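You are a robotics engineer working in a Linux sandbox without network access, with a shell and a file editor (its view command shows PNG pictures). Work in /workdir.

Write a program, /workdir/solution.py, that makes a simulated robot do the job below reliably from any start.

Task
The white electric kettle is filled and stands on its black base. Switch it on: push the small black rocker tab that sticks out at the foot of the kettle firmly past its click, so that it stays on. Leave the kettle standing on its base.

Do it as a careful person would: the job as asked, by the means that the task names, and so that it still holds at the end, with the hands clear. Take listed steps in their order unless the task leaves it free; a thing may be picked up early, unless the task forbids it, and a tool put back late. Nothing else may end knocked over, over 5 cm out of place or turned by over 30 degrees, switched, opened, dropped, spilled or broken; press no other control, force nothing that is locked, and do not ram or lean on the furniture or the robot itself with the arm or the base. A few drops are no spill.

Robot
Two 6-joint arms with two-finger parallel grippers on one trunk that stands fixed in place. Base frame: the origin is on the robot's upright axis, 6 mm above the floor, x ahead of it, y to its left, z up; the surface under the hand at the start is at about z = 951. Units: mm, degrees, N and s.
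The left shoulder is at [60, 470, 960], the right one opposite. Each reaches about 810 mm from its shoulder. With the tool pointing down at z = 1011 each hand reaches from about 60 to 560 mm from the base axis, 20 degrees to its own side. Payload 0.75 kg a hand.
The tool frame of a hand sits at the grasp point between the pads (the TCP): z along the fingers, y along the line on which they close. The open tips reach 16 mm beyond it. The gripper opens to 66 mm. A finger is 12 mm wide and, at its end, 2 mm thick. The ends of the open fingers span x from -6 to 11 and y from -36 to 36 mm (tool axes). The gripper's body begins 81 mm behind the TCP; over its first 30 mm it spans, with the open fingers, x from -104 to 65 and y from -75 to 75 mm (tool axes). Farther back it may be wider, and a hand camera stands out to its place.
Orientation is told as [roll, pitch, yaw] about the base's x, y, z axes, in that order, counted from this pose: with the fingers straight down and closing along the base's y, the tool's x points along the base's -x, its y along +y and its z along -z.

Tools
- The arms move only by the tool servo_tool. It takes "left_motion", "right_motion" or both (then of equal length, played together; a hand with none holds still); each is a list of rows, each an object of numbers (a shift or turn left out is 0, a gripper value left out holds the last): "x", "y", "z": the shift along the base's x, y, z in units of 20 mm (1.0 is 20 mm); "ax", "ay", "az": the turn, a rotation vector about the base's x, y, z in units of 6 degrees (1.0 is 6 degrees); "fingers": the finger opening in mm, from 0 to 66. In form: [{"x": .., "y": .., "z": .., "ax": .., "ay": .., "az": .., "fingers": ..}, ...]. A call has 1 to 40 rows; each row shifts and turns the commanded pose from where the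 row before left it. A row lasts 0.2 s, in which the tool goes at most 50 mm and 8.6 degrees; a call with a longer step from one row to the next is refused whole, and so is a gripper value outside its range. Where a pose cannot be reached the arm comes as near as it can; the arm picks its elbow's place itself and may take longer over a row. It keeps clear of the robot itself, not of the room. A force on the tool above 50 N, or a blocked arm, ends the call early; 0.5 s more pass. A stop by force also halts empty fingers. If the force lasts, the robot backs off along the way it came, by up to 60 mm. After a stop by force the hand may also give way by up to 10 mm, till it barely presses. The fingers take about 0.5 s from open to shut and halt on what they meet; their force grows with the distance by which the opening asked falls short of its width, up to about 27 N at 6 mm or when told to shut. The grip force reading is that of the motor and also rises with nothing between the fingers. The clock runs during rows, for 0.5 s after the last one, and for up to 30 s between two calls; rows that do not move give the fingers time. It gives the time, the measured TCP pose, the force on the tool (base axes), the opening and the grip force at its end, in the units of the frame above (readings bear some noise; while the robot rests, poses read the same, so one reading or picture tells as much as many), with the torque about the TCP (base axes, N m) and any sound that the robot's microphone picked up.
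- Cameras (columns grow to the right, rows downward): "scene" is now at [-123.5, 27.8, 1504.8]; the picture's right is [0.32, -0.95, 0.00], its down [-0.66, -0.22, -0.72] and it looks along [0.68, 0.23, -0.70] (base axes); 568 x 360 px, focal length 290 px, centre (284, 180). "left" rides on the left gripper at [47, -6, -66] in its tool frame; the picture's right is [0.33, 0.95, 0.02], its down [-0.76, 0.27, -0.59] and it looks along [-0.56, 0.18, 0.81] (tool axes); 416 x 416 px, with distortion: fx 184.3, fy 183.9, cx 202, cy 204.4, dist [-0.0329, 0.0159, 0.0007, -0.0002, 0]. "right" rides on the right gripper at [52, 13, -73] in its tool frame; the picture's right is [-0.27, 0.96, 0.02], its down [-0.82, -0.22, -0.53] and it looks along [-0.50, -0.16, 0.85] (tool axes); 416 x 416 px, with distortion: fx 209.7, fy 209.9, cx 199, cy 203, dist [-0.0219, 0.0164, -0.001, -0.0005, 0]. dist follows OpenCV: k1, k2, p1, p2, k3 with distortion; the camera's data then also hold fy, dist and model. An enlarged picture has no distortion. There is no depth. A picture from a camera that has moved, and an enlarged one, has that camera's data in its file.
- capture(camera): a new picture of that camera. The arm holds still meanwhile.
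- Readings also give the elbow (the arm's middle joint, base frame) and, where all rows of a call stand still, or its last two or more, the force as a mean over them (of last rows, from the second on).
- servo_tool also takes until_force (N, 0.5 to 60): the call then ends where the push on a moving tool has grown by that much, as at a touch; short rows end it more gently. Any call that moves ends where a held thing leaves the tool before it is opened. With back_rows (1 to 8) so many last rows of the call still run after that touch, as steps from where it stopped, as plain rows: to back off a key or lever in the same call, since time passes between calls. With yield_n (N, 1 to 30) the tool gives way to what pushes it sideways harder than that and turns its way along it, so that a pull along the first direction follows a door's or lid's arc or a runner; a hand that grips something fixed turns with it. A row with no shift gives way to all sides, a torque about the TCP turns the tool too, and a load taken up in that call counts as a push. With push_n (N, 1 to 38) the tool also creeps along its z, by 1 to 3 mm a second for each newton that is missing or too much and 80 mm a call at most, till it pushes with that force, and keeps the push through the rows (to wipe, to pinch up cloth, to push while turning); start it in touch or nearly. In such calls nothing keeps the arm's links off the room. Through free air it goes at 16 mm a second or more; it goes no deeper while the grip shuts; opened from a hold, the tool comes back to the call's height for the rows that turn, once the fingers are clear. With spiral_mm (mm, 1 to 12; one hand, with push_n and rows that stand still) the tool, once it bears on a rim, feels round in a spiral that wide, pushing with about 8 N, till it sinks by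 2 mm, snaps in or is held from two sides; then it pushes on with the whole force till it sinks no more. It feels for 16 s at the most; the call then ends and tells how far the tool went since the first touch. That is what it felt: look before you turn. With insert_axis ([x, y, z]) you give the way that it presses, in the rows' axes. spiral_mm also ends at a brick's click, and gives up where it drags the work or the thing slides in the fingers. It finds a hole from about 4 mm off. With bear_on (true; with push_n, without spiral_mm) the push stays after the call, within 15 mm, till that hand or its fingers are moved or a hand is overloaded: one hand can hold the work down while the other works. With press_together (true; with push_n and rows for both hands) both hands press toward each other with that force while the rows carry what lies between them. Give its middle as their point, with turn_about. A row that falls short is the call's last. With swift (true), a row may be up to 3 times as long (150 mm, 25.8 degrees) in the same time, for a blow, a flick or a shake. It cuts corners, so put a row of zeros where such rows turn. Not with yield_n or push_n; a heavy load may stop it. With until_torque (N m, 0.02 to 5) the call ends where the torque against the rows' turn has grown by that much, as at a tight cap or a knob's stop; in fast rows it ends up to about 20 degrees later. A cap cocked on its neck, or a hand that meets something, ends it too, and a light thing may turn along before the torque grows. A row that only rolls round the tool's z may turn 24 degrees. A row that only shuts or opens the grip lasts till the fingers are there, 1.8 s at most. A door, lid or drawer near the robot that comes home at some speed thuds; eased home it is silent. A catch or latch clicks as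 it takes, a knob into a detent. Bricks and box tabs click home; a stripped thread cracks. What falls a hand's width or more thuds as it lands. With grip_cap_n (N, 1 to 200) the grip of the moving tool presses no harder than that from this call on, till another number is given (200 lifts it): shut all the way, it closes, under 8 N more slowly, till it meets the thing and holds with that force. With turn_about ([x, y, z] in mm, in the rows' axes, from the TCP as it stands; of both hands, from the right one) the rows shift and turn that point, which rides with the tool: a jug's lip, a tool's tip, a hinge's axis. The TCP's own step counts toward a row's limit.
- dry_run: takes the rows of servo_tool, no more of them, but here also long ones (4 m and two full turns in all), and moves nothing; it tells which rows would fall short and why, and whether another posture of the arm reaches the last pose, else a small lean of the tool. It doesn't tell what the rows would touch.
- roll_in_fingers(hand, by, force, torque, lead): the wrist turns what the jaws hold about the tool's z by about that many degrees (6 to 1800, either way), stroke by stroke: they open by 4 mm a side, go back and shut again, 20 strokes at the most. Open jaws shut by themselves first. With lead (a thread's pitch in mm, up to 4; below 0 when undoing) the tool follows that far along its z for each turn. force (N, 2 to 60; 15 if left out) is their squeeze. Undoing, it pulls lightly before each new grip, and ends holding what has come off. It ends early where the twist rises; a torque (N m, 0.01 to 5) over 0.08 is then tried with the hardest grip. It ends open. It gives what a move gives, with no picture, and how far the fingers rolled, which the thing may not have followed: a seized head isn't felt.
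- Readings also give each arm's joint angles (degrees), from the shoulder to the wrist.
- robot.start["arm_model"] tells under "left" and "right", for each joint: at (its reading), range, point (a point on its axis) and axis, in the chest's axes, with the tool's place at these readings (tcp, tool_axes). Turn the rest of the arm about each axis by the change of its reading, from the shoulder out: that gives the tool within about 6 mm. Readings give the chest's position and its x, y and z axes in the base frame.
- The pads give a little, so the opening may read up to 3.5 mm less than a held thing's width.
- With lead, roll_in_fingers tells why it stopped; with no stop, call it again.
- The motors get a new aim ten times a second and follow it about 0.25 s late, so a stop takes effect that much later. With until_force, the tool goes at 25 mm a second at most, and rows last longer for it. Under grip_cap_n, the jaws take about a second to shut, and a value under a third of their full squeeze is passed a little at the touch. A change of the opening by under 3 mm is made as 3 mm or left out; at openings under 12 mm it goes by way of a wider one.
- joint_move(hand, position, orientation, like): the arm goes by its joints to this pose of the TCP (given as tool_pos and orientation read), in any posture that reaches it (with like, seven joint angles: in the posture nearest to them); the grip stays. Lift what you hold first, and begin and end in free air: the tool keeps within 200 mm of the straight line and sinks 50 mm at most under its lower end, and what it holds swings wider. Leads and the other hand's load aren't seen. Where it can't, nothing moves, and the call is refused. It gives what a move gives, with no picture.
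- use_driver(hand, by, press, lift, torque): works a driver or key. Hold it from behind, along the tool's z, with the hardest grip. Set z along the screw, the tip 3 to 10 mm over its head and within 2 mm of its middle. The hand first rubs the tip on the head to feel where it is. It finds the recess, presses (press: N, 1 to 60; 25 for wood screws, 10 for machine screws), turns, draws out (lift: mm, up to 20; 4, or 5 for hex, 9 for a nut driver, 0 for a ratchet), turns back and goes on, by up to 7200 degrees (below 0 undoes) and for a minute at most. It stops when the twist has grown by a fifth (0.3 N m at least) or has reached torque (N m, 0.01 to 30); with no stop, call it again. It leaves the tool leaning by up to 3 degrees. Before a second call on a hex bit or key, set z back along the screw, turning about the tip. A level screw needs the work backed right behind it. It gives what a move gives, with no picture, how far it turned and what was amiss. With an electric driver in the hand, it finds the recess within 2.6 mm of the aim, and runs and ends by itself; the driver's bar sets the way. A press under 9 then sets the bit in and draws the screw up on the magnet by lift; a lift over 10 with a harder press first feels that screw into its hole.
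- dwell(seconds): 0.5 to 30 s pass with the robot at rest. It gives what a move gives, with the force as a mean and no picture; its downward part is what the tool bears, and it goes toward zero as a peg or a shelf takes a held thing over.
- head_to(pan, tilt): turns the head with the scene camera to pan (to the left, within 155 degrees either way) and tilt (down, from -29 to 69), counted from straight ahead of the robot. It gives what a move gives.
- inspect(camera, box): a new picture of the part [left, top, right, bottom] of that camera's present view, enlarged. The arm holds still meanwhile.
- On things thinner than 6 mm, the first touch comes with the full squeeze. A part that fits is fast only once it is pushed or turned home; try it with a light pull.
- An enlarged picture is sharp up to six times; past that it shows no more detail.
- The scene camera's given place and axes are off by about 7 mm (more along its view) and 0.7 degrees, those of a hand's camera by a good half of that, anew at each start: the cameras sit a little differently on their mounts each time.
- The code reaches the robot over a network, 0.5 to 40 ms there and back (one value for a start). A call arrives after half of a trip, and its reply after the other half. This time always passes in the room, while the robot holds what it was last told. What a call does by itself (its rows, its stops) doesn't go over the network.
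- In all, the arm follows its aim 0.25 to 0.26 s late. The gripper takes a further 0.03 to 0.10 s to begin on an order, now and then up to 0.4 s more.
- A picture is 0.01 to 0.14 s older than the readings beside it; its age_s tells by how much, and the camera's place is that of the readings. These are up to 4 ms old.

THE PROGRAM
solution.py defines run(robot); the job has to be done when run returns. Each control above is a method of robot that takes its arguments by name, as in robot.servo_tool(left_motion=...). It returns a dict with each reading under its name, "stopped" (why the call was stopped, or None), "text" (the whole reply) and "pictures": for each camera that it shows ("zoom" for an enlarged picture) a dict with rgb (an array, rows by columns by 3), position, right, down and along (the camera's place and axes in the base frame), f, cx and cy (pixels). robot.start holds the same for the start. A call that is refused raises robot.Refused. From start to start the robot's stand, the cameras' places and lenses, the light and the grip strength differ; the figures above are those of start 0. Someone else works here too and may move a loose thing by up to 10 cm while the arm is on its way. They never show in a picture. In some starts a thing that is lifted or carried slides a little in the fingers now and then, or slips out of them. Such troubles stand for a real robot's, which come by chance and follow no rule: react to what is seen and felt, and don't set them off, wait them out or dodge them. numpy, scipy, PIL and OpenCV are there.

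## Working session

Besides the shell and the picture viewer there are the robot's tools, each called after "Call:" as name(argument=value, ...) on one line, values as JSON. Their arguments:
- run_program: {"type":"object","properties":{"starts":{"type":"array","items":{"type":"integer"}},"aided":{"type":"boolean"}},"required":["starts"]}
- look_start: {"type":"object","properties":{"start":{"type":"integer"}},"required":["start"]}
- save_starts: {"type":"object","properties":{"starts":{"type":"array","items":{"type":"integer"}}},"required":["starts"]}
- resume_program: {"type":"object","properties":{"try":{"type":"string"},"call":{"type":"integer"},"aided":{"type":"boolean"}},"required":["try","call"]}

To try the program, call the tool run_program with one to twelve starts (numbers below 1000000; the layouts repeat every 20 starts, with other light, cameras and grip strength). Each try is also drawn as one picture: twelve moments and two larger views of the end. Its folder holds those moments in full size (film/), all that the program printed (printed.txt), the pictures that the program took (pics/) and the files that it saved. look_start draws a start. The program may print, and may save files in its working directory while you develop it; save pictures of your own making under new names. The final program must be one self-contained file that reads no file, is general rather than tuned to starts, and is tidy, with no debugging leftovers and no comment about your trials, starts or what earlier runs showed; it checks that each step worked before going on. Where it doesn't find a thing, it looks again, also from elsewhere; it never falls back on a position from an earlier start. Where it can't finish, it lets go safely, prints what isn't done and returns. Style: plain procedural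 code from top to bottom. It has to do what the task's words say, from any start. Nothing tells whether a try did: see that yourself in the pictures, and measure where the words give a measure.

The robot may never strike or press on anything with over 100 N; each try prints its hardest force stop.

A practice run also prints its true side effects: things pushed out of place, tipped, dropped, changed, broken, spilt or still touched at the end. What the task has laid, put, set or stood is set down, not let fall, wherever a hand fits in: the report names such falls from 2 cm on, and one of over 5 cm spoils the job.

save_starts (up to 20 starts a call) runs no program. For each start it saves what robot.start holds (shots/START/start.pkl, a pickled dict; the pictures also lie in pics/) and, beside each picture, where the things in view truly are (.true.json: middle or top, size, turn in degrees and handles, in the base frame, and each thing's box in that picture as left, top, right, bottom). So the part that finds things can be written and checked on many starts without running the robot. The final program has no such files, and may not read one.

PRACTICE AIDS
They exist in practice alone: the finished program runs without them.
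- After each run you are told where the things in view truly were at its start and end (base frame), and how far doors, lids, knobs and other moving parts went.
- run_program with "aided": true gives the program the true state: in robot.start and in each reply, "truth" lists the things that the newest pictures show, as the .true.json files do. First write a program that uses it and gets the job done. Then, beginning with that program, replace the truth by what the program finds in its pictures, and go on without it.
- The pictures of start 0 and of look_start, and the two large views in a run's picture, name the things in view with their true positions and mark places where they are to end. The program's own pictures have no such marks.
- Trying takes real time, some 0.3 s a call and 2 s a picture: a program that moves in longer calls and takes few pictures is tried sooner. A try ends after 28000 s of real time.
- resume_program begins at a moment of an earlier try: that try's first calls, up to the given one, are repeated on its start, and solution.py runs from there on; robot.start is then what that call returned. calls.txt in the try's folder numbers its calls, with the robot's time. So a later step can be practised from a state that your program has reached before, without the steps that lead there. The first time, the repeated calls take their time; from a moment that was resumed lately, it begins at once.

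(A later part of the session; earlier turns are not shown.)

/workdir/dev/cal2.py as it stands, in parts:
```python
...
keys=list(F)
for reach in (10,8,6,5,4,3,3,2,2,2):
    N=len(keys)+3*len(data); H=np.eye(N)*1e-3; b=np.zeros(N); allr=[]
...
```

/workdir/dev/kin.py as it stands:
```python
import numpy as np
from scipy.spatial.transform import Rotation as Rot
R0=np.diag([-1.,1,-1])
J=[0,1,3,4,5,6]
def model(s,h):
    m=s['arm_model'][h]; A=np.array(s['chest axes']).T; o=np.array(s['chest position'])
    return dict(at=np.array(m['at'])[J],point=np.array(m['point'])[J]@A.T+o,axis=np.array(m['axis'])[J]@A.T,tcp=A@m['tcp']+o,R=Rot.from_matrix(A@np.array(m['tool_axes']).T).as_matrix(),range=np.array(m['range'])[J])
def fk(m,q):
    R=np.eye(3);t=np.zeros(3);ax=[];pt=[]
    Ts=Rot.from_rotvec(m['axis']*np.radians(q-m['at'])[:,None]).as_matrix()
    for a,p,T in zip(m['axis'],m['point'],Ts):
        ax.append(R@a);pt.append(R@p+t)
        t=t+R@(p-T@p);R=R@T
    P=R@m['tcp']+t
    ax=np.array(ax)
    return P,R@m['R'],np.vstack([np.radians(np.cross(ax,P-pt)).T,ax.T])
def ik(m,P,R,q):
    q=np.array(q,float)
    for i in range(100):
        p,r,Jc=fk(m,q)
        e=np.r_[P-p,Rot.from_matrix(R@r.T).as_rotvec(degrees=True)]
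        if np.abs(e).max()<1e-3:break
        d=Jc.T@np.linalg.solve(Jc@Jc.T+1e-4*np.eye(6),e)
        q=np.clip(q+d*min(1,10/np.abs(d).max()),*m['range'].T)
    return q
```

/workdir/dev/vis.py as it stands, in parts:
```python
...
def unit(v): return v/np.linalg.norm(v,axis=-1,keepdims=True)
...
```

View /workdir/pics/a.png

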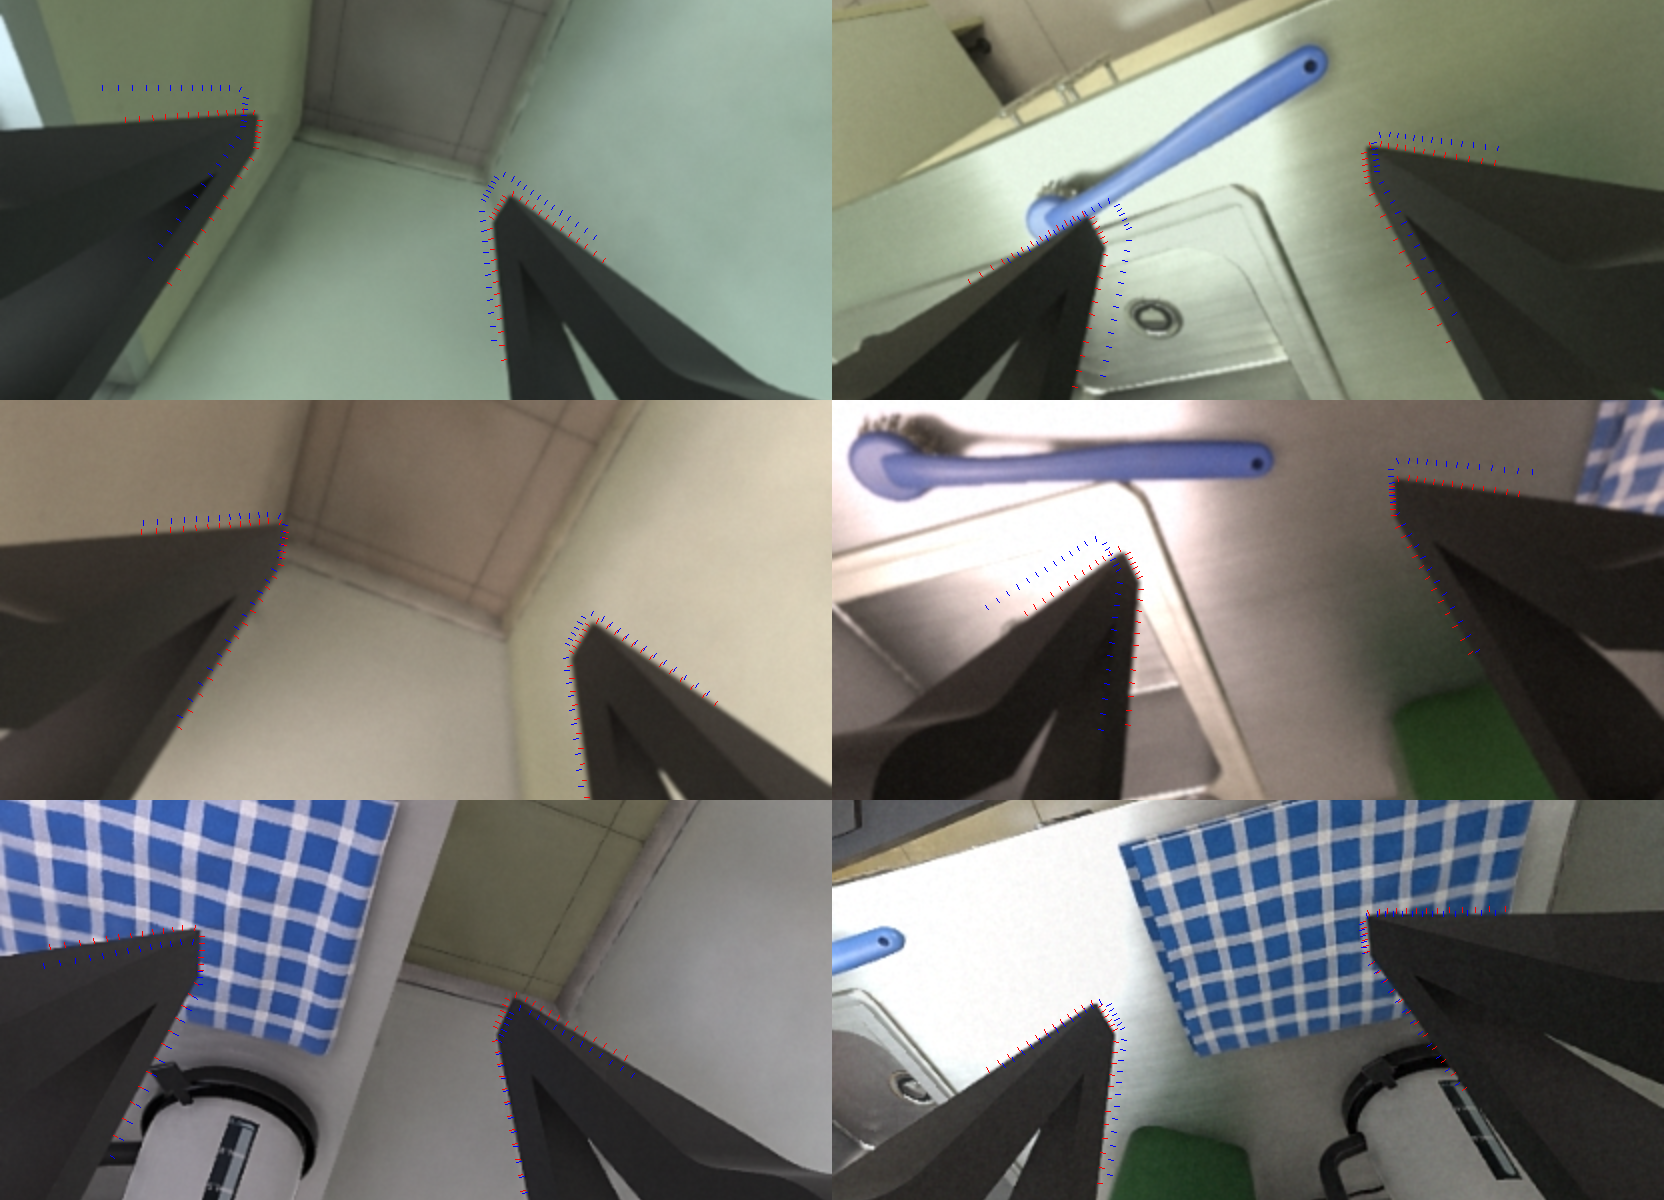

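```bash
cd /workdir/dev; sed -i "s/^F=dict.*/F=dict(xa=-.7,xb=8.9,t=1.6,xc=-13.7,xf=13.7,yf=14.3,y0=-.4,yc=3.1,zb=16.)/; s/for reach in (10,8,6,5,4,3,3,2,2,2)/for reach in (4,3,3,2,2,2,2,2)/" cal2.py; cat >> cal2.py <<'EOF'
print(np.sort(np.round(allr,2))[:20]*100)
D=np.array([np.array([d[2]['right'],d[2]['down'],d[2]['along']])@d[5] for d in data]); print(D.mean(0),D.std(0),np.abs(D).max(0))
EOF
python3 cal2.py; python3 - <<'EOF'
import pickle
from vis import *
def ray(pic,u): return unit(pic['along']+pic['right']*(u[0]-pic['cx'])/pic['f']+pic['down']*(u[1]-pic['cy'])/pic['f'])
def atz(s,u,z):
    p=pickle.load(open(f'../shots/{s}/start.pkl','rb'))['pictures']['scene']; r=ray(p,u); return (p['position']+r*(z-p['position'][2])/r[2]).round()
print('floor corner',atz(0,(203,212),-6),atz(0,(178,250),-6),atz(4,(238,192),-6),atz(18,(222,310),-6),atz(5,(146,243),-6),atz(5,(95,300),-6),atz(13,(122,254),-6))
print('table', atz(0,(126,234),870),atz(0,(500,358),870))
for z in (1300,1340,1380): print('cupboard',atz(4,(349,35),z),atz(18,(330,128),z),atz(12,(172,125),z),atz(12,(415,111),z))
EOF
```

```text
4 0.72 0.27419354838709675
3 0.958 0.6451612903225806
3 0.963 0.6935483870967742
2 0.962 0.7258064516129032
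2 0.96 0.6935483870967742
2 0.959 0.6774193548387096
2 0.957 0.6935483870967742
2 0.957 0.6935483870967742
{'xa': -1.08, 'xb': 8.67, 't': 2.01, 'xc': -13.96, 'xf': 13.39, 'yf': 14.77, 'y0': 0.05, 'yc': 3.54, 'zb': 16.1}
[ 0.1  0.2 -0.3] [3.3 3.2 4. ] [ 8.   7.4 10.9]
[-0.1 -1.  -0.6] [3.7 2.5 3.6] [9.3 6.  8.4]
[69. 69. 73. 77. 82. 82. 84. 84. 85. 85. 87. 87. 87. 87. 89. 90. 90. 92. 92. 92.]
[-0.4  0.4 -0.3] [3.  2.5 4.6] [ 8.2  7.4 12.3]
floor corner [892. 942.  -6.] [583. 935.  -6.] [901. 673.  -6.] [571. 751.  -6.] [1019.  686.   -6.] [686. 929.  -6.] [812. 718.  -6.]
table [172. 567. 870.] [ 163. -316.  870.]
cupboard [ 616.   -2. 1300.] [ 560.  164. 1300.] [ 695.  135. 1300.] [ 641. -765. 1300.]
cupboard [ 465.    3. 1340.] [ 440.  142. 1340.] [ 552.  106. 1340.] [ 508. -634. 1340.]
cupboard [ 314.    7. 1380.] [ 321.  119. 1380.] [ 410.   78. 1380.] [ 375. -504. 1380.]
```

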